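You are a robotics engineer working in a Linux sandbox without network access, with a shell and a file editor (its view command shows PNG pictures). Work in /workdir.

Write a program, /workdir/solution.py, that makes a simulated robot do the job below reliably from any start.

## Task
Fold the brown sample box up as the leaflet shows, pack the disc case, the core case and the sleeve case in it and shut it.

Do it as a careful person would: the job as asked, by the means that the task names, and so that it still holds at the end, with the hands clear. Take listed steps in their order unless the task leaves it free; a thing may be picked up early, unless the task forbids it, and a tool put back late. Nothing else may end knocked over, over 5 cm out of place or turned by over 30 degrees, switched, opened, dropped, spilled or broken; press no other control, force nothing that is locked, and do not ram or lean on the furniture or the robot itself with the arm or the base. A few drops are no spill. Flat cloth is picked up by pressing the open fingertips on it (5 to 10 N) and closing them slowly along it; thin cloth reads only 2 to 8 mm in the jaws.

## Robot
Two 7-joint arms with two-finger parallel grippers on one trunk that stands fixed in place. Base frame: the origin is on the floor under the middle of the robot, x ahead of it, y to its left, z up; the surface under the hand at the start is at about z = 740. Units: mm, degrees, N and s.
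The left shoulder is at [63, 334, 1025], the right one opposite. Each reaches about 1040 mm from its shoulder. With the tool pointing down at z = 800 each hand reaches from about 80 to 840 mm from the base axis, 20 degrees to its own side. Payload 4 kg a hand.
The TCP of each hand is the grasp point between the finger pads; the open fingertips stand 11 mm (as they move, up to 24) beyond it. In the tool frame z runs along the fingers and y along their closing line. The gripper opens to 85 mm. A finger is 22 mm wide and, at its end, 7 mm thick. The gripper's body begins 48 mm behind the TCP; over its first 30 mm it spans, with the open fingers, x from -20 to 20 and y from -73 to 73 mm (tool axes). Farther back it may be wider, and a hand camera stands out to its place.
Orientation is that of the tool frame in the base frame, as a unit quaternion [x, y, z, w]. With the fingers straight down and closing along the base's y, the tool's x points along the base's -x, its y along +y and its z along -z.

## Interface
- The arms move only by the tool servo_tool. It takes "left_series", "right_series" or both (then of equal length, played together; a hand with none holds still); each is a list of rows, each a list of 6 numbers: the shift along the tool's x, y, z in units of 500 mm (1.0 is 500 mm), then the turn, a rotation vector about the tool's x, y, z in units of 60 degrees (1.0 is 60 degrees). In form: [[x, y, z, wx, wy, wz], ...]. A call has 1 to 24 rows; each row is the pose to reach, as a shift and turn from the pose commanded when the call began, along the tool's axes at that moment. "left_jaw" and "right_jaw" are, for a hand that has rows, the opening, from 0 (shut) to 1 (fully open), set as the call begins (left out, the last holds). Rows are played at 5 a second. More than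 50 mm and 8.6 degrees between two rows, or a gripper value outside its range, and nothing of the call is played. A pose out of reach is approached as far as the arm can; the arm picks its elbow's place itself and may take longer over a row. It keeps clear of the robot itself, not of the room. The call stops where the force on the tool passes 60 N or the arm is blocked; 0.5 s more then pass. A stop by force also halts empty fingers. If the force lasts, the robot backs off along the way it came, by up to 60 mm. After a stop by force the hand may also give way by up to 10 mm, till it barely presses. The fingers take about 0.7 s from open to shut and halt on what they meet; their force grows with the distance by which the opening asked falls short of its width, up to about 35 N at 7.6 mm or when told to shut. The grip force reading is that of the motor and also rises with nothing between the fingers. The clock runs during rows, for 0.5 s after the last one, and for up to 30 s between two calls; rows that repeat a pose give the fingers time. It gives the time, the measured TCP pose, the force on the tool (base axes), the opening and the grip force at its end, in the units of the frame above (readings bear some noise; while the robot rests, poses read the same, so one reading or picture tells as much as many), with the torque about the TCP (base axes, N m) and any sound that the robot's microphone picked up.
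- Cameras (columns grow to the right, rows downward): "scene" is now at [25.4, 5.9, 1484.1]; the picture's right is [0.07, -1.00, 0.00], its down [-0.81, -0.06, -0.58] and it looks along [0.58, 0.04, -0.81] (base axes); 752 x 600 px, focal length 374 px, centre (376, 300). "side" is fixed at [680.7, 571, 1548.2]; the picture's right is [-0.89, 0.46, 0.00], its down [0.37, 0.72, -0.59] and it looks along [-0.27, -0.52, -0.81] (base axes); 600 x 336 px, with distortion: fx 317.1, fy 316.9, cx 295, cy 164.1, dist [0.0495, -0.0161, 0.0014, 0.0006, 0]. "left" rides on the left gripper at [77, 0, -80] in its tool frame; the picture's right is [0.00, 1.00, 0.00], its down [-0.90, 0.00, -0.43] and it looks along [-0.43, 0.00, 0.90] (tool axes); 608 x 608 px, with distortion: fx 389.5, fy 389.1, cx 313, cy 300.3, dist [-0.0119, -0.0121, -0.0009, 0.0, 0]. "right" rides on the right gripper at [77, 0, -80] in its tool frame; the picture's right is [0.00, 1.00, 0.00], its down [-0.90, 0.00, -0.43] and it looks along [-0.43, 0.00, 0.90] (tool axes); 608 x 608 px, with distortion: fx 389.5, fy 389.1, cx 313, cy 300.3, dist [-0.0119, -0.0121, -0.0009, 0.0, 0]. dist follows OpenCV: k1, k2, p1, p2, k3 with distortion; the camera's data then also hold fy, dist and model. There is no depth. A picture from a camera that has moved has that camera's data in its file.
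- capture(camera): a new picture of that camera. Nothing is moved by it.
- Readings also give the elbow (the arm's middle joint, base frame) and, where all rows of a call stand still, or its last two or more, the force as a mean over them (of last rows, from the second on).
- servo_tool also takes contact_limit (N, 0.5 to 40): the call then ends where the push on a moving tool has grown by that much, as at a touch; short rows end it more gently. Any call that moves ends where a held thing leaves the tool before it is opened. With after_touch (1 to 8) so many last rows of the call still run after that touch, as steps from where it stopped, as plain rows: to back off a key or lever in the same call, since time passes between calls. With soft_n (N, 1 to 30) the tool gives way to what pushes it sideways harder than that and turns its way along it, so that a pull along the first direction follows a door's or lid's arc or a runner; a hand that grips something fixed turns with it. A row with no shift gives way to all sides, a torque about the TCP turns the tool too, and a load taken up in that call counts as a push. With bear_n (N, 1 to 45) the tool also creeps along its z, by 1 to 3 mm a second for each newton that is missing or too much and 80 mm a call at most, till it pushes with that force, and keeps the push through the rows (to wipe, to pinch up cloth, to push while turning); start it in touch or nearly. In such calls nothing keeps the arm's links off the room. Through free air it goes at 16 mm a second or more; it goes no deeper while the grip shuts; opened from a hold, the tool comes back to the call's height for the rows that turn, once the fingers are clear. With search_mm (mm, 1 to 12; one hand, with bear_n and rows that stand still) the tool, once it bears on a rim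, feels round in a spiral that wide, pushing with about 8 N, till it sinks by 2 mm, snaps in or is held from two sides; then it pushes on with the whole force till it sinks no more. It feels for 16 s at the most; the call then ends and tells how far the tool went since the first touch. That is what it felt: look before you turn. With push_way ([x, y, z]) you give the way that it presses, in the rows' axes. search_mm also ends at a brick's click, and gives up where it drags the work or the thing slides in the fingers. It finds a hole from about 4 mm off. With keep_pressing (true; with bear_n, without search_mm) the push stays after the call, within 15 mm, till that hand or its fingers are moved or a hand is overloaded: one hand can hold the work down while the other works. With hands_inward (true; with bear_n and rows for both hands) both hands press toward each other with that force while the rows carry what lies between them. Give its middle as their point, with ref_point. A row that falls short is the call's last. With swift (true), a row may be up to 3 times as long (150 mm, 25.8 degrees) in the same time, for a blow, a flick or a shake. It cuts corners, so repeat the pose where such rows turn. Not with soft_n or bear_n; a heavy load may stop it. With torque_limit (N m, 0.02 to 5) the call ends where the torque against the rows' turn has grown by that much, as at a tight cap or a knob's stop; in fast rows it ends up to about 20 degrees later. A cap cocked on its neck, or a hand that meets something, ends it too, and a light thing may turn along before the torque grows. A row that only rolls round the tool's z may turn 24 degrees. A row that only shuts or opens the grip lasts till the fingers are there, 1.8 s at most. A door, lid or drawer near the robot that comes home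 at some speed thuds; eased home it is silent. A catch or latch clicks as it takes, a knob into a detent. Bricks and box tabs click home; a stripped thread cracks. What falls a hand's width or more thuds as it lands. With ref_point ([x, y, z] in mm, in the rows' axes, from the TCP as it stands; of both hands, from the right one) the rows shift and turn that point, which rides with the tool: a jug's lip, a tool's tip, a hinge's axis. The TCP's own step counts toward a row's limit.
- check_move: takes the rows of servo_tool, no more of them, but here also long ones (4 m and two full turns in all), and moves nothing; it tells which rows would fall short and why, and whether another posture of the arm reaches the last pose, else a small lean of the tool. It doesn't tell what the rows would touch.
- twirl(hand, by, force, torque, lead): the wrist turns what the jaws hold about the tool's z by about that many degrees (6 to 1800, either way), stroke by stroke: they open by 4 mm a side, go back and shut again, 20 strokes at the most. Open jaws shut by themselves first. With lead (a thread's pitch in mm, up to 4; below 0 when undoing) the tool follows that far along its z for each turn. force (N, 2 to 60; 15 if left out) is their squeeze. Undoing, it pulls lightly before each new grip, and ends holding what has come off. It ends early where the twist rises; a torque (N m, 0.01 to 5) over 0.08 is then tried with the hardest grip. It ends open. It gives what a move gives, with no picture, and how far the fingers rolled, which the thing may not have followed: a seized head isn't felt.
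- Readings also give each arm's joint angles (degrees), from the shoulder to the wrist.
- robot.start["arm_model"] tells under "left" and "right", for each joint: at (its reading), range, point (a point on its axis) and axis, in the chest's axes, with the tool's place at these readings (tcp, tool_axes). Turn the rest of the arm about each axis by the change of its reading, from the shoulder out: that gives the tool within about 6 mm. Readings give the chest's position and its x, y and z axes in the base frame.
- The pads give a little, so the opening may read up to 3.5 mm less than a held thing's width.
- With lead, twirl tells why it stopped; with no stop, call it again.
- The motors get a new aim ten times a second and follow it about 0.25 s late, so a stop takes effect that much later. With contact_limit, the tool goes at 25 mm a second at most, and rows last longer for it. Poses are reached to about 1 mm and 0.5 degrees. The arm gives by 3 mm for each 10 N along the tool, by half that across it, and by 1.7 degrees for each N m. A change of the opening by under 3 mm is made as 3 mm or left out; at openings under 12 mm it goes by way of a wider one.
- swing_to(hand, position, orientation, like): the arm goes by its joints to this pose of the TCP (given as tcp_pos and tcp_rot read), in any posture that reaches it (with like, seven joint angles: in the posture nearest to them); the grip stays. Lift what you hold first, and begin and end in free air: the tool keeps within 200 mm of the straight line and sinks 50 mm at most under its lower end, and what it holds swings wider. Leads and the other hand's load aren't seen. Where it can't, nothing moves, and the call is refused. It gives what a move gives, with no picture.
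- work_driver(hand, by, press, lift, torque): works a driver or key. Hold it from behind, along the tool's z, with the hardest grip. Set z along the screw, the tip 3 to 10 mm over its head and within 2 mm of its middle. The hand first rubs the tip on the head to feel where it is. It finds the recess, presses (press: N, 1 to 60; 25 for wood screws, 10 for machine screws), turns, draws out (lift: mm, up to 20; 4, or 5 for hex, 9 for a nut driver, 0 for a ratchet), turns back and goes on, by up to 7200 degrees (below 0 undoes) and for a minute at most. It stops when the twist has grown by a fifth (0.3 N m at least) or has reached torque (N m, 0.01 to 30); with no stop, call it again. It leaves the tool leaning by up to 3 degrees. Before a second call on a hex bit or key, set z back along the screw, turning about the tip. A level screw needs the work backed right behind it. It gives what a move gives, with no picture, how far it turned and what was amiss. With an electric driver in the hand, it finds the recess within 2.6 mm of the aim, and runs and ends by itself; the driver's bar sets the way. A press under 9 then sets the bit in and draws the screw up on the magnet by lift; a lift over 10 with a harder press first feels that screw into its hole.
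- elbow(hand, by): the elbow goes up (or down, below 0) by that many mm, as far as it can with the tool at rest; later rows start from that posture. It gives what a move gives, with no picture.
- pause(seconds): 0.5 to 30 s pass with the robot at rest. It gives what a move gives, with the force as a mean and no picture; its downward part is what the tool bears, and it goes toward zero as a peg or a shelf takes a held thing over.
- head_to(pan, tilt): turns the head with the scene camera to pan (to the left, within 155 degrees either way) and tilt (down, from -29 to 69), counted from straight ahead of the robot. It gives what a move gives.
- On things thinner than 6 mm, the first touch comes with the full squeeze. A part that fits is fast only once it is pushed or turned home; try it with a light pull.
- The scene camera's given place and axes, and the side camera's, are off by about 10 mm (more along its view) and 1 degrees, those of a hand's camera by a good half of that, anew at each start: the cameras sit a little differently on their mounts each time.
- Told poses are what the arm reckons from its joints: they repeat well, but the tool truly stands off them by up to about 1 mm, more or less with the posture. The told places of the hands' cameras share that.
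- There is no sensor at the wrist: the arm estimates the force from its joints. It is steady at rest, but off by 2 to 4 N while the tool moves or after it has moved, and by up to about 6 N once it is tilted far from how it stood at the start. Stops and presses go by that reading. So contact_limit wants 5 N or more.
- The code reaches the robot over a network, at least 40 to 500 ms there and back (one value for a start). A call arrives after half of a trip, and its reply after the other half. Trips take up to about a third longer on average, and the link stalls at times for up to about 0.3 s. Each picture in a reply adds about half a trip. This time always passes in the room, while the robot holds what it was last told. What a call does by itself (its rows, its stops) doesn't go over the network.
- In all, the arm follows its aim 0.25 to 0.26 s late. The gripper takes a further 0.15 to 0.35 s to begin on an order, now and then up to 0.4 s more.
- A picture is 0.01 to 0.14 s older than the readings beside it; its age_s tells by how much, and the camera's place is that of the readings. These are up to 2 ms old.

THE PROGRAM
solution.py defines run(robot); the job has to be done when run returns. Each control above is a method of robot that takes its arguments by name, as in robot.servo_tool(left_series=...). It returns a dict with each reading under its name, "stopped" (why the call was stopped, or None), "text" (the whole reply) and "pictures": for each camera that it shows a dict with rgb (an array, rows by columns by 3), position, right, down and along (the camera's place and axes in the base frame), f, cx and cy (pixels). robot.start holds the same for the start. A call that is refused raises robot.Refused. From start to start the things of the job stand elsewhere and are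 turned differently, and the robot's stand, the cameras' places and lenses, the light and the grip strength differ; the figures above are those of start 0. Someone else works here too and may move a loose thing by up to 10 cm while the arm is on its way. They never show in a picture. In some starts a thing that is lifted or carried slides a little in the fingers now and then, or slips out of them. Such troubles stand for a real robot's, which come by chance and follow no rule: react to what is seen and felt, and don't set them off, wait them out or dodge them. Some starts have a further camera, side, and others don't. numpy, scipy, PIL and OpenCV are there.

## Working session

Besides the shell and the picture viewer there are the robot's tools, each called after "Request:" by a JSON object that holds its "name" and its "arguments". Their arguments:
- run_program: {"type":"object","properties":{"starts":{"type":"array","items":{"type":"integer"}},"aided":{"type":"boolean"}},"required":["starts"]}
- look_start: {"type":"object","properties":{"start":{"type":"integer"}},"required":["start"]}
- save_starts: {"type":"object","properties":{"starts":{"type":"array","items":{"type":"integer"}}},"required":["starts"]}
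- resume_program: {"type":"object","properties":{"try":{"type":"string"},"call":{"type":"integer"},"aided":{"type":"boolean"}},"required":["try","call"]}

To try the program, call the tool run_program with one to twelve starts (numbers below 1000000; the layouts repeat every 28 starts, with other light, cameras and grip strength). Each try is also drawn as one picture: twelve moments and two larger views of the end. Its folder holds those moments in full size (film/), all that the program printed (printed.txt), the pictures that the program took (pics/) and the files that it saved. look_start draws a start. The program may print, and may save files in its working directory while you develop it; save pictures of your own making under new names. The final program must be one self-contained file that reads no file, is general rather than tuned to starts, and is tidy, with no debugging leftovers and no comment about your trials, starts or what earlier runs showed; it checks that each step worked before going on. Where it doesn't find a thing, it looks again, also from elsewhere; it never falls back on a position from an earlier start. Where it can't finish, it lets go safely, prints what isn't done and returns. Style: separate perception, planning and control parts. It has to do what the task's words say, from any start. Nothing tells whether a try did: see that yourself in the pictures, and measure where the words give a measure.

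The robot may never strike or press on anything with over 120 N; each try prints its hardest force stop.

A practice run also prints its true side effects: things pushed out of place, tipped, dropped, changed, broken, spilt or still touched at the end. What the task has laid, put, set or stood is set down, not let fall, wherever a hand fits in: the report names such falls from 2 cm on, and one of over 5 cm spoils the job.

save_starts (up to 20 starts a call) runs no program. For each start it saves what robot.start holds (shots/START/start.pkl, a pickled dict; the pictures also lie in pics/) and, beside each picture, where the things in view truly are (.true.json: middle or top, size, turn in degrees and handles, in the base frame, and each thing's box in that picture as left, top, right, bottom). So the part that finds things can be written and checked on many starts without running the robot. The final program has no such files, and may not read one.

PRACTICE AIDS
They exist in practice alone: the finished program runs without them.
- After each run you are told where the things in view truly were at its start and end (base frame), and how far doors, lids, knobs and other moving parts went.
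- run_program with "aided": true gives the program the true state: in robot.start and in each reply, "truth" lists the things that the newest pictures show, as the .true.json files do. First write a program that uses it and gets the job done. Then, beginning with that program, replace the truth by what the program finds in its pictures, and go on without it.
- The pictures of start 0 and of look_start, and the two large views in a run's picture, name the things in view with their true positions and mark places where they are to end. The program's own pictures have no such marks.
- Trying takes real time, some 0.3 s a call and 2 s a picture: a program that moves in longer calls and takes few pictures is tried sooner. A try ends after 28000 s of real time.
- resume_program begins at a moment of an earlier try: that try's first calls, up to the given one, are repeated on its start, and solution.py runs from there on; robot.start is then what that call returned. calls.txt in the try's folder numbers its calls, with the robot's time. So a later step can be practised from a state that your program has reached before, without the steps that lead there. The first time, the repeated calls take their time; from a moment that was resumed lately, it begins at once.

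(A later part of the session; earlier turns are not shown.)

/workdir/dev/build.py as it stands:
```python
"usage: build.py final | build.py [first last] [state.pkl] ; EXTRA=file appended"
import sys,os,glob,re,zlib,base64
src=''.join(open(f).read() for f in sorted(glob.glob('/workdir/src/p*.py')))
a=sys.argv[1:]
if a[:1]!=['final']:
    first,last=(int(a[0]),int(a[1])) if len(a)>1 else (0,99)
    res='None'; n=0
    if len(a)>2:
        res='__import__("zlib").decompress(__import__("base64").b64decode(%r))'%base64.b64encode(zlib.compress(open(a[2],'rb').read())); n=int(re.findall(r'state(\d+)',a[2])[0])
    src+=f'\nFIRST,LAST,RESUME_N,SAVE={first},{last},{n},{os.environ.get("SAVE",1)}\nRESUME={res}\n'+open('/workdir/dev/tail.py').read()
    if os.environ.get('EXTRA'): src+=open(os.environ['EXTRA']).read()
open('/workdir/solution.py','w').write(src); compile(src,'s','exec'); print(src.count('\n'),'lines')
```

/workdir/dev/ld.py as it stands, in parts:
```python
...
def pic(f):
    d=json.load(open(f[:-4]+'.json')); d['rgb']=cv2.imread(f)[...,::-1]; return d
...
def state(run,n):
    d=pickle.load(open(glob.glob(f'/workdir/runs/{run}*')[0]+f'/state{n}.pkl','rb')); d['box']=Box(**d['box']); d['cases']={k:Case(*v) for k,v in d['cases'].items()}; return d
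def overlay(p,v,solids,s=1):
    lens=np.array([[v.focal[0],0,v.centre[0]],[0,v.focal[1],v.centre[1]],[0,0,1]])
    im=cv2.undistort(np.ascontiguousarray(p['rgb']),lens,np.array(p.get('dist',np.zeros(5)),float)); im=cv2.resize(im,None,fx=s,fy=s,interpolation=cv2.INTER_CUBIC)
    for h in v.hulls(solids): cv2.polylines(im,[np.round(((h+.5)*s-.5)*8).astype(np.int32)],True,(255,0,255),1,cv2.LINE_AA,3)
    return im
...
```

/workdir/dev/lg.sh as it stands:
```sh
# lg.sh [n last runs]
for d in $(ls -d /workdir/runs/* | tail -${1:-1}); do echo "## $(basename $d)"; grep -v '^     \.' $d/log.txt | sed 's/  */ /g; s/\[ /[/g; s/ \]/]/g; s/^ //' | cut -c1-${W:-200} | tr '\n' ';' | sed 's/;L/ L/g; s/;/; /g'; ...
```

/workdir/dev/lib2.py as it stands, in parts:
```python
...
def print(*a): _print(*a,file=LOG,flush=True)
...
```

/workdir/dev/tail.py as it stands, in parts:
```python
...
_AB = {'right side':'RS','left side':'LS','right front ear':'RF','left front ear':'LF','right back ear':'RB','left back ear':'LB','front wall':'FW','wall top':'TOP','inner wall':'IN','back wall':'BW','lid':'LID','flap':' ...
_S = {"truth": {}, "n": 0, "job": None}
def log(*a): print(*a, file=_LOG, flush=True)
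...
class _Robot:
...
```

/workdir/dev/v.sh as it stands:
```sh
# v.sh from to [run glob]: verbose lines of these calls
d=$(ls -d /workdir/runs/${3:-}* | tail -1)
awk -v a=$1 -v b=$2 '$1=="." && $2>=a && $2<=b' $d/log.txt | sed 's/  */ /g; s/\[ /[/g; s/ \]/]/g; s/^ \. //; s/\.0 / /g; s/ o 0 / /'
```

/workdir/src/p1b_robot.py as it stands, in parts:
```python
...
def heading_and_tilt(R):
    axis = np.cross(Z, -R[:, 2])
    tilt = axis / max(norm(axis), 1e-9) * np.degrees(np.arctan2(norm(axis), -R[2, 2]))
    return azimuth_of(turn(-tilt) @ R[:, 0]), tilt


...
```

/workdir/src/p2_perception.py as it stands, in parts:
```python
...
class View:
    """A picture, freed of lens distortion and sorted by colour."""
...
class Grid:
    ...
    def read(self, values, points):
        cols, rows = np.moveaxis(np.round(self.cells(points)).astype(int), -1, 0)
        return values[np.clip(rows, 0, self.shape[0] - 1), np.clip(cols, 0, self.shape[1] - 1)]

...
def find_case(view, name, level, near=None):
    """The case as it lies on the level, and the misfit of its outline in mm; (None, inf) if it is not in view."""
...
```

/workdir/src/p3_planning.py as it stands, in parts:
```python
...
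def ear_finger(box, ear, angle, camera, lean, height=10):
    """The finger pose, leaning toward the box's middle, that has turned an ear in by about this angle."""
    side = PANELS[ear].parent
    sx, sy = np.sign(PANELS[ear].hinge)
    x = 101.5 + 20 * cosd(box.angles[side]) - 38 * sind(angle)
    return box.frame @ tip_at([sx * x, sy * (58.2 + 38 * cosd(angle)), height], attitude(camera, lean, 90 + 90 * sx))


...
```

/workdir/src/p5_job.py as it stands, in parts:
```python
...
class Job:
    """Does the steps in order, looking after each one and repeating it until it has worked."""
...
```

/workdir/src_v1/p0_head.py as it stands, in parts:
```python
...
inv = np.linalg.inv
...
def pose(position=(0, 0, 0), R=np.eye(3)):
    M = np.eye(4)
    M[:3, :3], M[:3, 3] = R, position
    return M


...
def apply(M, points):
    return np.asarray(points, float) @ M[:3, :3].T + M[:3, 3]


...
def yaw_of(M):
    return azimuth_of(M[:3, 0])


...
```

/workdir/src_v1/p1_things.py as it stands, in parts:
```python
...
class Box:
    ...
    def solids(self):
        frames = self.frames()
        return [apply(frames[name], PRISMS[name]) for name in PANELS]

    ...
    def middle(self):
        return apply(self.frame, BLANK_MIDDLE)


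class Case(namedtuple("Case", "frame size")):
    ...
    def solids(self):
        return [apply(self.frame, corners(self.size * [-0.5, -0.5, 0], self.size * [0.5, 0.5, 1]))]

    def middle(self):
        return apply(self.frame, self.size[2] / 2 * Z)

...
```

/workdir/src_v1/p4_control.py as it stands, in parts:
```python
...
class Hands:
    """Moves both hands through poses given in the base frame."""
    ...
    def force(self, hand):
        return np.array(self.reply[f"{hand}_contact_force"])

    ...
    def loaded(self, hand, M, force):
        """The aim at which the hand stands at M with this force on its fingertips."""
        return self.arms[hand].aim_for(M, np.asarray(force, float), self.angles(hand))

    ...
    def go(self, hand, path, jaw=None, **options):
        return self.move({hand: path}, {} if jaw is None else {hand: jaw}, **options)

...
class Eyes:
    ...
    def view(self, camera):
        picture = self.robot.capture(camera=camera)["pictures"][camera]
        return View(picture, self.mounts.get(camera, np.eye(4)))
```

```bash
cd /workdir; W=130 bash dev/lg.sh 8
```

```text
## 047_start1
goal [465. 55. 740.] 180; S13 box[429 -17]-81 d[669 196] c[503 373] s[467 -321]; >r:RS L27 ag0.80 RS65/86 RF0/-12 RB0/-12; >r:RS L36 RS73/87 RF0/-13 RB0/-13; >slide; l c0.3 L45 box[468 55]-180 RS73 RF0/-13; >r:RS L56 RS88 RF0/-13; >l:LS L72 LS85 RF0/-13; >ears; >l:0 L84 RS84 LS83 RF82 LF82; >ears; >r:0 L96 RS85 LS82 RB85 LB82; >l:IN L110 IN81/76; >close_front; !126 press/_seat_tabs CLICK | stop 8 (left): HTL L133 FW89 IN99/95; >l:RW L149 RW98; >r:LW L165 LW96; >r:FL c0.1,0.1,2.1 L178 FL56/53; >r:LW L190 BW23; >raise_back L200 BW43; >carry disc l74 c0.0 [525 50]; HELD [-5.6 7.] 0 L214 d[531 49]; >carry core l74 c0.0 [470 50]; HELD [-5.4 7.] -8 L228 c[470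 50] cE5; >carry sleeve r74 c0.0 [415 51]; HELD [0. -0.] 9 L242 cE5 s[415 51]; >close_lid; !254 _gently/level_lid stop 4 (right): HTL L260 BW88 LID91/94 FL89/85 cE7 sE5; END n=261 t=654 r354; 
## 047_start2
goal [430. 55. 740.] 180; S13 box[458 -13]-60 d[325 315] c[494 247] cE5 s[486 -242]; >carry core l44 c0.0 [492 304] L27 c[492 304]; >carry sleeve r44 c0.0 [492 -288]; HELD [-0. 4.2] 0 L41 s[491 -287]; >r:RS L55 ag0.84 RS67/86; >slide; r c2.2 L64 box[430 54]-180 RS69; >r:RS; !65 travel/approach right OOR: row 15 (row 15: joint 6, 7 at its end;  short by 3.0 mm and 2.0 degre; !68 travel/approach right OOR: row 2 (row 2: joint 6, 7 at its end;  short by 11.0 mm and 7.0 degree; !71 travel/approach right OOR: row 1 (row 1: joint 6, 7 at its end;  short by 10.0 mm and 7.0 degree; MISHAP 71 fold_panel ; !73 let_go/until right OOR: row 4 (row 4: joint 6, 7 at its end;  short by 12.0 mm and 0.0 degree; !76 let_go/until right OOR: row 1 (row 1: joint 6, 7 at its end;  short by 8.0 mm and 1.0 degrees; !79 let_go/until right OOR: row 1 (row 1: joint 6, 7 at its end;  short by 5.0 mm and 1.0 degrees L84 RS69; >l:RS L95 RS87; >l:LS; !96 travel/approach right OOR: row 16 (row 16: joint 6, 7 at its end;  short by 12.0 mm and 7.0 degr; !99 travel/approach right OOR: row 1 (row 1: joint 6, 7 at its end;  short by 13.0 mm and 7.0 degree; !102 travel/approach right OOR: row 1 (row 1: joint 6, 7 at its end;  short by 13.0 mm and 7.0 degree; MISHAP 102 fold_panel  L109; >r:LS L125 LS85; >ears; >l:0 L137 RS83 LS81 RF82 LF82; >ears; >r:0 L149 RS83 LS81 RB85 LB82; >l:IN L163 IN82/77; >close_front; !179 press/_seat_tabs CLICK | stop 7 (left): HTL L186 FW90 IN99/91; >l:RW L202 RW100; >r:LW L218 LW96/99; >r:FL c0.1,0.2,2.1 L231 FL55; >r:LW; !232 travel/approach right OOR: row 11 (row 11: joint 7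 at its end;  short by 11.0 mm and 6.0 degrees; !235 travel/approach right OOR: row 1 (row 1: joint 7 at its end;  short by 10.0 mm and 6.0 degrees); !238 travel/approach right OOR: row 1 (row 1: joint 7 at its end;  short by 10.0 mm and 6.0 degrees) L245; >r:LW; !246 travel/approach right OOR: row 21 (row 21: joint 7 at its end;  short by 7.0 mm and 3.0 degrees); !249 travel/approach right OOR: row 1 (row 1: joint 7 at its end;  short by 7.0 mm and 4.0 degrees); !252 travel/approach right OOR: row 1 (row 1: joint 7 at its end;  short by 7.0 mm and 4.0 degrees) L259; >r:LW L271 ag0.75 BW23/18 LID-5/6; >raise_back L281 BW34 LID13/10; >carry disc l74 c0.4 [487 47] L295 d[487 47]; >carry core l74 c0.0 [432 47] L309 c[432 47]; >carry sleeve r74 c0.0 [377 47] L323 s[377 47]; >close_lid L340 ag0.78 BW89 LID91/94 FL89/86; END n=341 t=868 r434; 
## 047_start4
goal [430. 55. 740.1] 180; S13 box[445 -45]19 d[322 283] c[549 289] s[501 -376]; >l:LS L27 LS86; >slide; r c0.5 L36 box[431 58]-180 LS86; >r:RS L52 RS86; >ears; >l:0 L64 RS83 LS82 RF82 LF82; >ears; >r:0 L76 RS83 LS83 RB83 LB82; >l:IN L90 IN81/74; >close_front; !106 press/_seat_tabs CLICK | stop 7 (left): HTL L113 FW90 IN99/94; >l:RW L129 RW99; >r:LW L145 LW96; >r:FL c0.1,0.2,2.1 L158 FL53/50; >r:LW L170 BW21; >raise_back L180 BW41 LID5; >carry disc r74 c0.1 [485 54] L194 d[485 54]; >carry core l74 c0.0 [430 54] L208 c[430 54]; >carry sleeve r74 c0.0 [375 54] L223 s[375 54]; >close_lid L240 box[429 64]-180 BW90 LID91 FL89 dE6; END n=241 t=565 r312; 
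## 047_start5
goal [465. 55. 740.1] 180; S13 box[525 -66]108 d[461 170] c[556 273] s[490 -304]; >carry disc l44 c0.0 [428 304] L27 d[427 305]; >search_case core; >search_case core; >search_case core; >search_case core; >search_case core; MISHAP 47 find_grip the core case could not be made out L54; >search_case core; >search_case core; >search_case core; >search_case core; >search_case core; MISHAP 74 find_grip the core case could not be made out L81; >search_case core; >search_case core; >search_case core; >search_case core; >search_case core; MISHAP 101 find_grip the core case could not be made out L108; >search_case core; >search_case core; >search_case core; >search_case core; >search_case core; MISHAP 128 find_grip the core case could not be made out L135; END n=140 t=205 r140; 
## 047_start6
goal [365. 95. 740.3] 176; S13 box[348 75]-14 d[456 406] c[285 384] s[277 -160]; >carry core l74 c0.2 [332 448] L27 c[333 446]; >carry sleeve l44 c0.0 [316 -256]; HELD [-3.3 5.6] 0 L41 s[312 -258]; >r:LS c0.9,0.0,0.0 L56 LS87; >slide; r c0.9 L66 box[364 93]176 LS86; >r:RS L82 RS86; >ears; >l:11 c0.6,0.0,0.9 L94 box[388 74]169 RS87 LS86 RF15 LF-10; >ears; >l:0 L106 RS81 LS80 RF82 LF82; >ears; >r:0 c1.0,0.0,0.5 L120 RS83 LS83 RB82 LB82; >l:IN L134 IN81/77; >close_front; !151 _seat_tabs/close_front CLICK L159 FW90 IN99/94; >l:RW L175 RW98; >l:LW c2.6,0.0,0.1 L191 LW96; >r:FL c0.5,0.1,2.1 L204 FL53/48; >r:LW L216 BW18 LID5/8; >raise_back L226 BW39 LID11; >carry disc l74 c0.0 [440 56] L240 d[438 51] dE6; >carry core l74 c0.0 [386 67] L254 dE6 c[385 65]; >carry sleeve l74 c0.0 [332 78]; HELD [-0. 11.3] 7 L268 dE6 s[332 78]; >close_lid L285 ag0.76 BW88 LID91/95 FL89/84 dE7; END n=286 t=678 r379; 
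## 047_start7
goal [470. 55. 740.1] 180; S13 box[573 -38]-31 d[378 293] c[633 334] s[379 -139]; >carry sleeve l44 c0.0 [508 304] L27 s[508 302]; >l:LS c0.0,0.0,1.2 L41 RS10/0 LS85; >slide; l c0.4 L51 box[469 56]-180 ag0.86 LS84; >r:RS L67 RS86; >ears; >l:0 L79 box[465 43]-173 RS86 LS79 RF52/50 LF82/89; >ears; >l:0 L88 RS82 LS79 RF82 LF82/89; >ears; >r:0 L100 RS83 LS80 RB82 LB82; >l:IN L114 IN79/74; >close_front; !130 press/_seat_tabs CLICK | stop 8 (left): HTL L137 FW89 IN99/93; >l:RW L153 RW98; >r:LW L169 LW96; >r:FL c0.0,0.3,2.1 L182 FL53/50; >r:LW L194 BW17 LID6; >raise_back L204 BW41 LID10; >carry disc l74 c0.0 [521 44] L218 d[518 44]; >carry core l74 c0.0 [466 37] L232 c[466 37]; >carry sleeve l74 c0.0 [412 30]; HELD [0. 6.2] -0 L246 s[412 30]; >close_lid L263 BW87 LID91/94 FL89/86; END n=264 t=614 r335; 
## 047_start8
goal [475. 55. 740.1] 180; S13 box[440 -12]-112 d[413 204] c[744 165] cE5 s[467 -249]; >carry disc l44 c0.0 [412 304] L27 d[412 303] cE5; >carry sleeve r44 c0.0 [428 -288] L41 cE5 s[427 -288]; >l:LS L55 LS75/86 cE5; >slide; l c0.2 L64 box[475 54]180 LS75 cE5; >r:RS L80 RS86 cE5; >l:LS L91 LS86 cE5; >ears; >l:0 L103 RS83 LS82 RF82 LF82 cE5; >ears; >r:0 L115 RS83 LS81 RB82 LB82 cE5; >l:IN L129 IN81/77 cE5; >close_front; !140 close_front/action stop 3 (left): HTL; !146 press/_seat_tabs CLICK | stop 8 (left): HTL L153 FW90 IN99/93 cE5; >l:RW L169 RW98 cE5; >r:LW L185 LW96 cE5; >r:FL c0.1,0.1,2.1 L198 FL54/52 cE5; >r:LW L210 BW22 cE5; >raise_back L220 BW43 cE5; >carry disc l74 c0.0 [530 47] L234 d[530 47] cE5; >carry core l74 c0.9 [475 48] L248 c[475 48]; >carry sleeve r74 c0.0 [420 48] L262 s[420 48]; >close_lid L279 ERR[-0.3 -8.7]0.4 ag0.85 BW79/51 LID7/46 FL85/63; >close_lid; !284 _gently/close_lid stop 7 (right): TOUCH; MISHAP 284 close_lid the lid caught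 on something L291 box[475 56]179 BW53 LID44 FL80/63; >close_lid L308 BW87 LID91 FL89; END n=309 t=725 r389; 
## 047_start9
goal [430. 55. 740.2] 180; S13 box[380 90]16 d[603 402] dE9 c[593 303] cE7 s[294 -181]; >carry sleeve l44 c0.0 [284 -256] L27 dE9 cE7 s[282 -256]; >l:RS L41 RS86 dE9 cE7; >slide; r c0.6 L51 box[431 51]180 RS86 dE9 cE7; >r:LS L67 LS84 dE9 cE7; >ears; >l:0 L79 RS83 LS80 RF82 LF82 dE9 cE7; >ears; >r:0 L91 RS83 LS81 RB81 LB82 dE9 cE7; >l:IN L105 IN82/75 dE9 cE7; >close_front; !121 press/_seat_tabs CLICK | stop 7 (left): HTL L128 FW89 IN99/94 dE9 cE7; >l:RW L144 RW99 dE9 cE7; >r:LW L160 LW96 dE9 cE7; >r:FL c0.1,0.2,2.1 L173 FL53/49 dE9 cE7; >r:LW L185 BW21 dE9 cE7; >raise_back L195 BW42 LID5 dE9 cE7; >carry disc l74 c0.0 [487 43] L209 d[489 42] cE7; >carry core l74 c0.0 [432 44] L223 c[434 42]; >carry sleeve l74 c0.0 [377 44]; !229 travel/set_down heard: thud | stop 14 (left): HTL; MISHAP 229 carry  L236 s[317 -157]; >carry sleeve l74 c0.3 [377 44] L250 s[377 44]; >close_lid L267 BW87 LID91/94 FL89/85; END n=268 t=669 r383; 
```

```bash
cd /workdir && cat > dev/t12.py <<'E'
exec(open('dev/ld.py').read())
# t12.py run state name file...
run,n,name=sys.argv[1:4]; st=state(run,int(n)); row=[]
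for f in sys.argv[4:]:
    p=pic(glob.glob(f'runs/{run}*/pics/{f}_*.png')[0]); h=glob.glob(f'runs/{run}*/pics/{f}_*.png')[0].split('_')[-1][:-4]; v=View(p,st['mounts'][h])
    c,e=find_case(v,name,740); print(f,h,e,c and (c.middle(),c.size,yaw_of(c.frame)))
    im=overlay(p,v,c.solids() if c else []); m=v.cases[name]; im[m]=im[m]*0.5+np.array([0,127,127]); row.append(im[:600])
cv2.imwrite('pics/m.png',np.hstack(row)[...,::-1])
E
ls runs/047_start5/pics | grep png | sed -n 12,22p | tr '\n' ' '; python3 dev/t12.py 047_start5 27 core $(ls runs/047_start5/pics | grep png | sed -n 16,17p | cut -c1-3)
```

```text
018_left.png 024_left.png 032_left.png 033_right.png 035_left.png 038_scene.png 040_left.png 043_scene.png 045_left.png 048_scene.png 050_left.png 035 left 7.52661664660087 (array([342.9, 280.6, 762. ]), array([20., 74., 44.]), np.float64(0.5478132301107905))
038 scene 1.314986605316107 (array([556. , 272.9, 750. ]), array([44., 74., 20.]), np.float64(101.60704388926615))
```

View /workdir/pics/m.png

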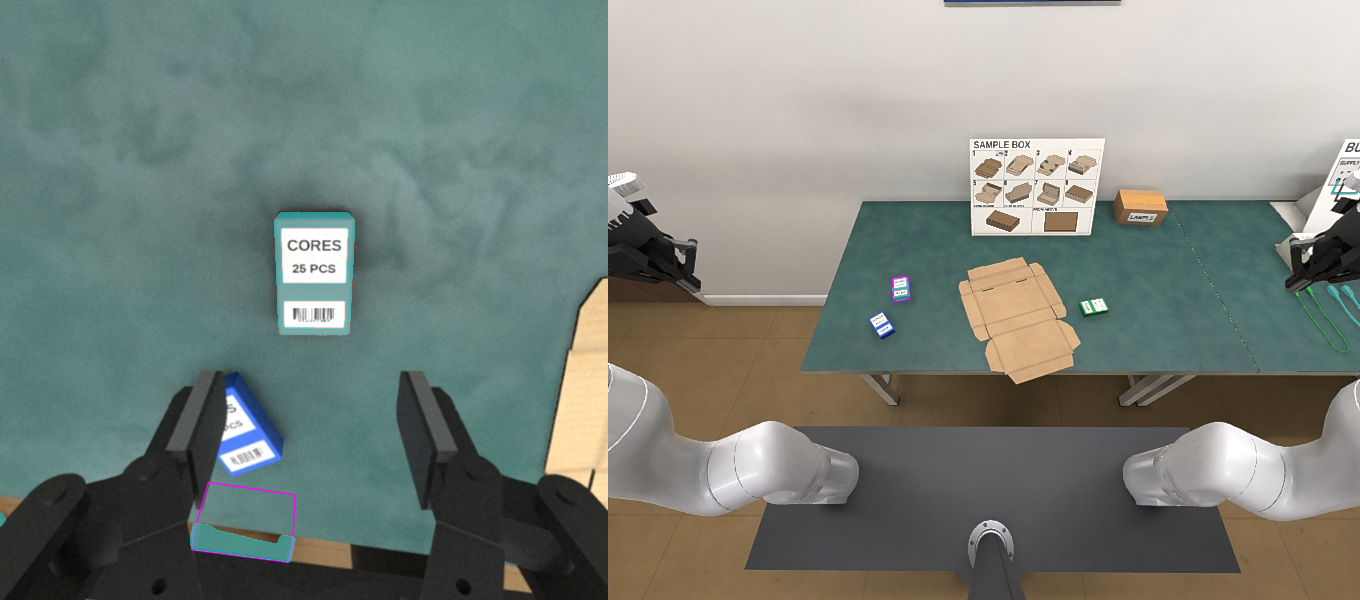

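```bash
cd /workdir && bash dev/v.sh 55 71 047_start2 | grep ' r tip' | cut -c1-140; echo; bash dev/v.sh 83 88 047_start6 | cut -c1-140; echo;  bash dev/v.sh 68 75 047_start7 | cut -c1-140; echo; bash dev/v.sh 263 277 047_start8 | cut -c1-125
```

```text
56 134.2 travel/slide r tip [122.4 34.7 52.1] e [-1. -0.3 -1.] F [-2 1 0] o 40 q [1 52 -19 79 -8 58 20]
57 136.8 slide/slide r tip [107.6 34.8 16.7] e [-0.2 -0.2 0.4] F [0 0 0] o 40 q [3 54 -19 81 -8 53 20]
58 139.4 grip/slide r tip [107.9 34.7 16.7] e [0.1 -0.3 0.4] F [0 0 1] o 2.9 q [3 54 -19 81 -8 53 20]
59 144.4 slide/slide r tip [-95.9 -100.6 18.5] e [0.3 0.1 1.2] F [1 0 0] o 2.9 q [39 48 -44 120 -98 -53 -51]
60 146.9 grip/slide r tip [-95.9 -100.5 18.6] e [0.4 0.1 1.3] F [1 0 0] o 40 q [39 48 -44 120 -98 -53 -51]
61 148.2 slide/slide r tip [-104.6 -116.3 58.7] e [0.5 -0.4 1.] F [0 0 0] o 40 q [39 42 -48 120 -106 -55 -46]
62 152.6 travel/look r tip [-15.4 238.8 231.6] e [-0.4 0.9 0.3] F [0 -2 0] q [-25 54 -98 95 -127 -94 107]
65 159.2 travel/approach r tip [99.5 84. 130.8] e [-59.6 84. 66.2] F [0 -1 0] q [11 87 -120 107 -103 -117 175]
68 163.7 travel/approach r tip [102.8 82.9 130.] e [-56.3 82.9 110.] F [0 0 0] q [11 87 -120 107 -103 -117 175]
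71 167.6 travel/approach r tip [103.6 82.9 129.9] e [-55.4 82.9 109.9] F [0 0 0] q [11 87 -120 107 -103 -117 175]

83 198.9 travel/approach l tip [129.2 -84.9 64.7] e [-0.3 0.1 -0.3] F [-1 0 0] q [20 22 -13 134 -1 34 -28]
83 198.9 travel/approach r tip [0.7 44.2 23.] e [0.6 -0.2 0.2] F [1 1 0] q [39 38 3 122 -90 22 45]
84 201 press/fold_ears r tip [-0.7 35.2 3.6] e [-2.4 -3.6 11.8] F [1 2 20] q [40 42 2 121 -98 22 51]
85 201.9 fold_ears/action l tip [129.3 -84.9 64.9] e [-0.1 0.1 -0.1] F [-1 0 -1] q [20 22 -13 134 -1 34 -28]
86 206.5 fold_ears/action l tip [100.4 -56.1 13.2] e [23.1 -23.7 2.8] F [16 -32 8] q [26 36 -10 124 1 34 -32]
87 208.6 fold_ears/action l tip [77.1 -87.1 65.6] e [-1.1 0.2 0.6] F [-1 0 -2] q [18 26 -12 125 1 40 -25]
88 210.5 fold_ears/action l tip [-130.4 -85.1 65.4] e [-0.9 -0. 0.4] F [1 -3 0] q [19 32 -4 111 12 27 -29]

68 170.5 travel/approach l tip [130.1 -84.4 65.2] e [0.5 0.6 0.2] F [-1 1 0] q [13 28 -28 124 23 34 -58]
68 170.5 travel/approach r tip [-0.7 44.6 22.7] e [-0.6 0.1 -0.] F [-1 -2 1] q [10 46 -21 105 -29 21 3]
69 172.8 press/fold_ears r tip [1. 35.2 3.6] e [-2.2 -3.4 12.8] F [0 -2 21] q [10 49 -22 105 -30 18 4]
70 173.7 fold_ears/action l tip [129.8 -85.5 64.7] e [0.3 -0.4 -0.3] F [0 0 -1] q [13 28 -28 124 23 34 -58]
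71 178.1 fold_ears/action l tip [76.6 -46.5 9.5] e [0.4 -14.8 -0.5] F [0 -24 4] q [19 40 -22 113 28 33 -62]
72 180.3 fold_ears/action l tip [78.3 -87. 65.2] e [-0.1 0.4 0.2] F [-1 1 -1] q [8 32 -29 116 25 38 -54]
73 182 fold_ears/action l tip [-130.7 -85.8 64.5] e [-0.3 -0.7 -0.5] F [0 -1 0] q [5 51 -28 75 24 60 -36]
74 186.7 fold_ears/action l tip [-76.2 -32.6 9.2] e [0.5 -1.2 -0.8] F [0 -1 1] q [12 52 -25 84 26 50 -47]
75 188.7 fold_ears/action l tip [-79.1 -88.4 65.1] e [0.1 -1. 0.1] F [0 1 0] q [4 46 -29 87 25 54 -41]

263 609.6 travel/_stand_lid_up l tip [0. -63.4 60.4] e [-0.1 0.1 -0.2] F [0 -2 0] q [-13 42 -29 110 -23 29 -78]
263 609.6 travel/_stand_lid_up r tip [0.3 221.8 67.5] e [0.3 0.3 -0.8] F [-1 -4 1] o 60 q [-7 41 1 113 -58 50 55]
264 611.5 press/_stand_lid_up l tip [-0.2 -65.3 42.3] e [-2.4 -0.1 11.8] F [0 -2 24] q [-14 44 -29 111 -23 26 -76]
265 615.8 _stand_lid_up/close_lid r tip [0.3 79.5 106.5] e [0.3 -0.3 1.3] F [-1 -1 1] o 60 q [10 36 -2 110 -63 43 39]
266 617.9 close_lid/action r tip [0.9 45.8 75.8] e [0.8 -0.7 1.5] F [1 -1 2] o 60.5 q [12 41 -5 110 -68 38 42]
267 621.4 _gently/close_lid r tip [0.3 37.9 45.4] e [0.3 -1.2 2.8] F [-2 -4 5] o 60.8 q [4 50 -12 111 -80 38 61]
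268 624.4 close_lid/action l tip [0.2 -108.8 90.5] e [0.2 0.1 0.9] F [-1 0 0] q [6 31 -10 106 -10 40 -98]
269 625.5 _gently/close_lid r tip [0.6 36.3 42.6] e [0.5 -0.9 1.4] F [-2 -3 1] o 60.8 q [10 47 -10 110 -74 35 52]
270 627.8 close_lid/action l tip [-0.3 -70.6 75.4] e [-0.4 -2.2 0.6] F [0 -4 2] q [12 34 -9 105 -9 38 -102]
271 629.7 close_lid/action l tip [-0.1 -56.2 67.3] e [-0.1 -2.2 0.4] F [-1 -5 1] q [14 35 -9 104 -10 37 -104]
272 632 _gently/close_lid l tip [-0.2 -60.9 45.8] e [-0.1 -1.3 0.1] F [-1 -3 0] q [12 37 -11 106 -8 34 -104]
272 632 _gently/close_lid r tip [0.1 33.6 40.2] e [0.1 -0.1 4.8] F [1 0 5] o 62.1 q [29 42 6 104 -54 35 20]
273 634.1 close_lid/action l tip [0.6 -119.6 71.6] e [0.6 -0. 0.9] F [-1 -1 -1] q [4 33 -12 108 -9 37 -96]
274 637.2 _gently/level_lid r tip [-0.6 31.5 32.5] e [-0.6 -1.2 4.] F [0 0 5] o 64 q [47 44 21 95 -38 42 -4]
276 648 level_lid/close_lid r tip [0.7 42.8 54.6] e [0.7 0.1 1.1] F [1 0 -2] o 61.1 q [46 42 22 96 -36 44 -5]
277 651.5 travel/look l tip [-13.8 -142.2 231.3] e [-0.2 -0.1 -0.] F [-1 0 0] q [-3 25 -30 88 13 71 -29]
277 651.5 travel/look r tip [-17.1 238. 232.8] e [-0.7 0.1 1.5] F [2 -1 -3] q [42 24 35 89 -14 71 -5]
```

```bash
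cd /workdir && for d in runs/04[67]_*; do echo -n "$(basename $d) "; grep 'fold_ears/action' $d/log.txt | sed 's/  */ /g; s/\[ /[/g; s/ \]/]/g' | awk '{s=$0; sub(/.*tip \[/,"",s); split(s,a," "); if (a[3]+0<20) {f=$0; sub(/.*F \[/,"",f); sub(/\].*/,"",f); q=$NF; printf "(%.0f,%.0f,%.0f|%s|%s) ", a[1],a[2],a[3],f,q}}'; echo; done; python3 - <<'E'
import glob,json,os
for r,n in (('047_start7',70),('047_start6',85)):
    print(r,[os.path.basename(f) for f in sorted(glob.glob(f'/workdir/runs/{r}/film/*'))])
E
```

```text
046_start0 (76,-31,10|-2 -1 2|-1]) (-76,-31,10|0 0 2|-1]) (77,31,10|1 0 3|-46]) (-77,30,10|3 -2 3|-35]) 
046_start16 (77,-31,10|-2 0 1|-140]) (-76,-31,10|-1 2 1|-126]) (78,32,10|-2 1 2|-79]) (-78,31,10|-1 0 -1|-61]) 
046_start3 (76,-32,10|0 -1 2|-16]) (-76,-32,10|2 -1 3|-11]) (76,32,10|-2 -1 2|-50]) (-77,32,11|1 0 2|-38]) 
046_start6 (0,0,0|!86 fold_ears/action left hand out of reach: row 4 (row 4: joint 4 at its end (1 is at the shoulder); short by 10.0 mm and 0.0 degrees)|degrees)) (0,0,0|!88 fold_ears/action left hand out of reach: row 2 (row 2: joint 4 at its end (1 is at the shoulder); short by 11.0 mm and 0.0 degrees)|degrees)) (0,35,3|2 2 23|49]) (0,0,0|!90 fold_ears/action left hand out of reach: row 1 (row 1: joint 4 at its end (1 is at the shoulder); short by 11.0 mm and 1.0 degrees)|degrees)) (0,35,3|1 -1 20|47]) (0,0,0|!101 fold_ears/action left hand out of reach: row 3 (row 3: joint 4, 7 at its end (1 is at the shoulder); short by 7.0 mm and 0.0 degrees)|degrees)) (0,0,0|!103 fold_ears/action left hand out of reach: row 1 (row 1: joint 4, 7 at its end (1 is at the shoulder); short by 6.0 mm and 0.0 degrees)|degrees)) (-1,36,7|0 4 24|-48]) (0,0,0|!105 fold_ears/action left hand out of reach: row 1 (row 1: joint 4, 7 at its end (1 is at the shoulder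); short by 8.0 mm and 1.0 degrees)|degrees)) (-0,36,8|1 3 29|-47]) (0,0,0|!117 fold_ears/action left hand out of reach: row 4 (row 4: joint 4 at its end (1 is at the shoulder); short by 7.0 mm and 0.0 degrees)|degrees)) (0,0,0|!119 fold_ears/action left hand out of reach: row 1 (row 1: joint 4 at its end (1 is at the shoulder); short by 9.0 mm and 0.0 degrees)|degrees)) (-0,35,3|3 1 24|150]) (0,0,0|!121 fold_ears/action left hand out of reach: row 1 (row 1: joint 4 at its end (1 is at the shoulder); short by 9.0 mm and 0.0 degrees)|degrees)) (-0,35,3|-1 0 21|150]) (0,0,0|!132 fold_ears/action left hand out of reach: row 3 (row 3: joint 4, 7 at its end (1 is at the shoulder); short by 6.0 mm and 0.0 degrees)|degrees)) (0,0,0|!134 fold_ears/action left hand out of reach: row 1 (row 1: joint 4, 7 at its end (1 is at the shoulder); short by 7.0 mm and 0.0 degrees)|degrees)) (1,35,3|2 2 20|55]) (0,0,0|!136 fold_ears/action left hand out of reach: row 1 (row 1: joint 4, 7 at its end (1 is at the shoulder); short by 8.0 mm and 1.0 degrees)|degrees)) (1,35,3|1 1 22|50]) 
047_start1 (76,-31,10|-2 0 0|-40]) (-76,-31,10|2 -1 0|-29]) (76,31,10|-1 0 1|-53]) (-77,31,10|1 0 2|-40]) 
047_start2 (76,-31,10|-1 1 1|-50]) (-76,-31,8|1 1 0|-38]) (76,31,10|-1 1 0|73]) (-77,31,11|0 1 -1|99]) 
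047_start4 (76,-31,11|-1 -2 1|-45]) (-76,-32,11|1 -2 0|-33]) (77,31,10|-1 1 0|-81]) (-78,31,10|2 0 1|-61]) 
047_start5 
047_start6 (100,-56,13|16 -32 8|-32]) (-76,-31,10|0 -3 2|-39]) (76,-31,10|-1 -1 0|-116]) (-75,-31,10|0 -2 0|-108]) (78,32,10|-1 2 1|108]) (-78,32,10|2 1 0|123]) 
047_start7 (77,-46,10|0 -24 4|-62]) (-76,-33,9|0 -1 1|-47]) (76,-31,11|-2 0 1|-72]) (78,31,10|-1 -2 0|-39]) (-78,32,10|0 -2 1|-30]) 
047_start8 (76,-31,11|-3 -1 1|-49]) (-75,-31,11|1 -2 1|-37]) (77,32,11|-1 2 -2|-55]) (-78,31,12|3 1 -1|-42]) 
047_start9 (76,-30,10|2 -1 1|-37]) (-77,-31,10|4 -1 -1|-27]) (76,31,11|0 1 -2|-58]) (-78,31,11|1 0 -1|-44]) 
047_start7 ['00_0s.png', '01_30s.png', '02_57s.png', '03_93s.png', '04_122s.png', '05_164s.png', '06_206s.png', '07_261s.png', '08_330s.png', '09_413s.png', '10_517s.png', '11_614s.png']
047_start6 ['00_0s.png', '01_20s.png', '02_54s.png', '03_81s.png', '04_121s.png', '05_153s.png', '06_219s.png', '07_278s.png', '08_344s.png', '09_430s.png', '10_565s.png', '11_679s.png']
```

```bash
cd /workdir && cat > dev/e1.py <<'E'

def run(robot):
    job = Job(_Robot(robot)); h = job.hands; box = job.box
    h.aim['right'] = h.loaded('right', h.pose('right'), h.force('right'))
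    cam = round(heading_and_tilt((inv(box.frame) @ h.pose('left'))[:3, :3])[0] / 90) * 90; print('cam', cam)
    for a in range(-45, 136, 15):
        h.go('left', ear_finger(box, 'right front ear', a, cam, 0), step=11, rest=1)
        if a >= 0:
            job.eyes.view('right' if a % 45 else 'left'); T = _S['truth']
            print(a, h.force('left').round(), [(_AB[k], round(T[k]['now'])) for k in ('right side', 'right front ear', 'front wall') if k in T])
            _S['truth'].clear()
E
EXTRA=dev/e1.py python3 dev/build.py 0 99 runs/047_start7/state67.pkl
```

```text
1813 lines
```

Request:
{"name": "resume_program", "arguments": {"try": "047_start7", "call": 70, "aided": true}}

```text
start 7: the program ran to its end; ended at 192 s after 23 calls; force stops 0; side effects: sam box is still touched; sam box right front ear is still touched; picture: runs/048_start7/film.png
truly, at the start (base frame, mm): brown sample box middle [574.0, -38.0, 741.0], turned -31.0 degrees; disc case middle [378.0, 293.0, 750.0], turned -108.0 degrees; brown sample box inside top [575.0, -37.0, 743.0], turned -31.0 degrees; core case middle [630.0, 333.0, 750.0], turned -145.0 degrees; sleeve case middle [381.0, -139.0, 750.0], turned 35.0 degrees; brown sample box front wall middle [532.0, -109.0, 741.0], turned to -0.0 degrees (shut 90.0, open 0.0); brown sample box wall top middle [520.0, -129.0, 741.0], turned to -0.0 degrees (shut 90.0, open 0.0); brown sample box inner wall middle [508.0, -150.0, 741.0], turned to 0.0 degrees (shut 90.0, open 0.0); brown sample box right front ear middle [637.0, -172.0, 741.0], turned to -0.0 degrees (shut 90.0, open 0.0); brown sample box left front ear middle [427.0, -48.0, 741.0], turned to -0.0 degrees (shut 90.0, open 0.0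); brown sample box right side middle [680.0, -100.0, 741.0], turned to 0.0 degrees (shut 90.0, open 0.0); brown sample box left side middle [469.0, 24.0, 741.0], turned to 0.0 degrees (shut 90.0, open 0.0); brown sample box back wall middle [616.0, 33.0, 741.0], turned to -0.0 degrees (shut 90.0, open 0.0); brown sample box left lid wing middle [561.0, 158.0, 741.0], turned to 0.0 degrees (shut 90.0, open 0.0); brown sample box right back ear middle [721.0, -30.0, 741.0], turned to 0.0 degrees (shut 90.0, open 0.0); brown sample box left back ear middle [511.0, 94.0, 741.0], turned to 0.0 degrees (shut 90.0, open 0.0)
truly, at the end (base frame, mm): brown sample box middle [470.0, 56.0, 741.0], turned -180.0 degrees; disc case middle [378.0, 293.0, 750.0], turned -108.0 degrees; brown sample box inside top [470.0, 54.0, 743.0], turned -180.0 degrees; core case middle [630.0, 333.0, 750.0], turned -145.0 degrees; sleeve case middle [508.0, 302.0, 750.0], turned 35.0 degrees; brown sample box right front ear middle [377.0, 90.0, 763.0], turned to 155.8 degrees (shut 90.0, open 0.0); brown sample box back wall middle [470.0, -27.0, 741.0], turned to 0.2 degrees (shut 90.0, open 0.0); brown sample box right side middle [366.0, 55.0, 762.0], turned to 83.1 degrees (shut 90.0, open 0.0); brown sample box front wall middle [470.0, 138.0, 741.0], turned to -0.0 degrees (shut 90.0, open 0.0); brown sample box wall top middle [470.0, 162.0, 741.0], turned to 0.0 degrees (shut 90.0, open 0.0); brown sample box left back ear middle [576.0, -26.0, 761.0], turned to -5.2 degrees (shut 90.0, open 0.0); brown sample box right back ear middle [362.0, -26.0, 761.0], turned to -10.5 degrees (shut 90.0, open 0.0); brown sample box left side middle [574.0, 56.0, 762.0], turned to 84.1 degrees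 (shut 90.0, open 0.0); brown sample box lid middle [471.0, -104.0, 742.0], turned to 0.0 degrees (shut 90.0, open 0.0); brown sample box inner wall middle [470.0, 185.0, 742.0], turned to 0.0 degrees (shut 90.0, open 0.0); brown sample box right lid wing middle [359.0, -107.0, 742.0], turned to 0.2 degrees (shut 90.0, open 0.0)
truly, parts that move: brown sample box front wall turns from 90 (shut) to 0 (open) degrees: -0 at the start, -0 to 0.3 on the way, -0 at the end; brown sample box wall top turns from 90 (shut) to 0 (open) degrees: -0 at the start, -0 to -0 on the way, 0 at the end; brown sample box inner wall turns from 90 (shut) to 0 (open) degrees: 0 at the start, 0 to 0 on the way, 0 at the end; brown sample box right front ear turns from 90 (shut) to 0 (open) degrees: -0 at the start, -24.5 to 155.9 on the way, 155.8 at the end; brown sample box left front ear turns from 90 (shut) to 0 (open) degrees: -0 at the start, -17.3 to -0 on the way, -5.3 at the end; brown sample box right side turns from 90 (shut) to 0 (open) degrees: 0 at the start, 0 to 144.7 on the way, 83.1 at the end; brown sample box left side turns from 90 (shut) to 0 (open) degrees: 0 at the start, 0 to 142 on the way, 84.1 at the end; brown sample box back wall turns from 90 (shut) to 0 (open) degrees: -0 at the start, -0 to 0.2 on the way, 0.2 at the end
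cam 180
0 [-2. -1. -0.] [('RS', 90), ('RF', 18), ('FW', 0)]
15 [-1. -1. -0.] [('RS', 91), ('RF', 33), ('FW', 0)]
30 [-1.  1. -1.] [('RS', 91), ('RF', 51), ('FW', 0)]
45 [-0.  1.  0.] [('RS', 92), ('RF', 67), ('FW', 0)]
60 [-1.  0. -1.] [('RS', 92), ('RF', 81), ('FW', 0)]
75 [1. 1. 0.] [('RS', 92), ('RF', 97), ('FW', 0)]
90 [0. 1. 1.] [('RS', 92), ('RF', 116), ('FW', 0)]
105 [-0.  0. -0.] [('RS', 88), ('RF', 129), ('FW', 0)]
120 [2. 1. 1.] [('RS', 85), ('RF', 142), ('FW', 0)]
135 [ 1. -0.  0.] [('RS', 83), ('RF', 156), ('FW', 0)]
```

```bash
cd /workdir && cat > dev/e2.py <<'E'

_old_play2 = Hands._play
def _play(self, rows, jaws, guard):
    r = _old_play2(self, rows, jaws, guard); j = _S['job']
    if _S['last'][1][0] not in ('travel', 'press'):
        _S['truth'].clear(); j.eyes.view('left'); j.eyes.view('scene'); T = _S['truth']
        b = apply(inv(j.box.frame), T['box']['centre']) if 'box' in T else Z
        log(_S['last'][1][0][:7], '%.1f' % b[1], ' '.join('%s%.0f' % (_AB[k], T[k]['now']) for k in ('back wall', 'lid', 'flap') if k in T))
    return r
Hands._play = _play
E
EXTRA=dev/e2.py python3 dev/build.py 9 99 runs/047_start8/state262.pkl
```

```text
1812 lines
```

Request:
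{"name": "resume_program", "arguments": {"try": "047_start8", "call": 262, "aided": true}}

```text
start 8: the program ran to its end; ended at 714 s after 79 calls; force stops 0; side effects: none; picture: runs/049_start8/film.png
truly, at the start (base frame, mm): brown sample box middle [439.0, -11.0, 741.0], turned -112.0 degrees; disc case middle [414.0, 205.0, 750.0], turned -142.0 degrees; brown sample box inside top [441.0, -12.0, 743.0], turned -112.0 degrees; core case middle [747.0, 169.0, 750.0], turned 98.0 degrees; sleeve case middle [467.0, -248.0, 750.0], turned 66.0 degrees; brown sample box right lid wing middle [547.0, -176.0, 741.0], turned to 0.0 degrees (shut 90.0, open 0.0); brown sample box right back ear middle [469.0, -155.0, 741.0], turned to 0.0 degrees (shut 90.0, open 0.0); brown sample box right side middle [393.0, -124.0, 741.0], turned to 0.0 degrees (shut 90.0, open 0.0); brown sample box lid middle [587.0, -72.0, 741.0], turned to -0.0 degrees (shut 90.0, open 0.0); brown sample box back wall middle [516.0, -42.0, 741.0], turned to -0.0 degrees (shut 90.0, open 0.0); brown sample box lid flap middle [654.0, -99.0, 741.0], turned to 0.0 degrees (shut 90.0, open 0.0); brown sample box right front ear middle [316.0, -93.0, 741.0], turned to -0.0 degrees (shut 90.0, open 0.0); brown sample box left front ear middle [408.0, 133.0, 741.0], turned to -0.0 degrees (shut 90.0, open 0.0); brown sample box front wall middle [363.0, 20.0, 741.0], turned to -0.0 degrees (shut 90.0, open 0.0); brown sample box left lid wing middle [632.0, 31.0, 741.0], turned to 0.0 degrees (shut 90.0, open 0.0); brown sample box left side middle [486.0, 102.0, 741.0], turned to 0.0 degrees (shut 90.0, open 0.0)
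truly, at the end (base frame, mm): brown sample box middle [476.0, 52.0, 741.0], turned 180.0 degrees; disc case middle [532.0, 46.0, 753.0], turned 180.0 degrees; brown sample box inside top [475.0, 50.0, 743.0], turned 180.0 degrees; core case middle [477.0, 45.0, 753.0], turned 0.0 degrees; sleeve case middle [420.0, 45.0, 753.0], turned 0.0 degrees
truly, parts that move: brown sample box right lid wing turns from 90 (shut) to 0 (open) degrees: 0 at the start, 0 to 172 on the way, 95.9 at the end; brown sample box right back ear turns from 90 (shut) to 0 (open) degrees: 0 at the start, -24 to 157.2 on the way, 89.2 at the end; brown sample box right side turns from 90 (shut) to 0 (open) degrees: 0 at the start, 0 to 144.5 on the way, 89.1 at the end; brown sample box lid turns from 90 (shut) to 0 (open) degrees: -0 at the start, -0 to 92.7 on the way, 92.7 at the end; brown sample box back wall turns from 90 (shut) to 0 (open) degrees: -0 at the start, -0.3 to 90.6 on the way, 86.9 at the end; brown sample box lid flap turns from 90 (shut) to 0 (open) degrees: 0 at the start, 0 to 112.9 on the way, 86.6 at the end; brown sample box right front ear turns from 90 (shut) to 0 (open) degrees: -0 at the start, -24.1 to 156.8 on the way, 89.5 at the end; brown sample box left front ear turns from 90 (shut) to 0 (open) degrees: -0 at the start, -24 to 156.2 on the way, 89.5 at the end
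The box is folded, packed and shut.
```

```bash
cd /workdir && bash dev/lg.sh
```

```text
## 049_start8
>close_lid; _stand_ -1.6 BW85 LID10 FL51; close_l -1.6 BW91 LID32 FL51; _gently -1.6 BW91 LID54 FL51; close_l -1.6 BW91 LID54 FL51; _gently -5.6 BW91 LID58 FL51; close_l -5.6 BW90 LID58 FL86; close_l -4.6 BW88 LID60 FL112; _gently -4.6 BW90 LID72 FL113; close_l -4.6 BW90 LID72 FL94; _gently -4.6 BW85 LID78 FL86; level_l -4.6 BW90 LID65 FL64 L301 box[476 47]180 ERR[0.5 -8.6]-0.4 BW72/51 LID21/45 FL75/64 d[531 48] c[475 48] s[420 48]; >close_lid; _stand_ -8.6 BW63 LID54 FL64; close_l -8.6 BW68 LID59 FL64; _gently -8.6 BW80 LID65 FL64; close_l -8.6 BW80 LID65 FL64; _gently -8.6 BW83 LID66 FL64; close_l -8.6 BW83 LID68 FL81; close_l -4.6 BW83 LID70 FL106; _gently -4.6 BW85 LID80 FL105; close_l -4.6 BW85 LID80 FL91; _gently -4.6 BW88 LID91 FL88; level_l -4.6 BW87 LID93 FL87 L340 ag0.87 BW87 LID91 FL89; END n=341 t=714 r100; 
```

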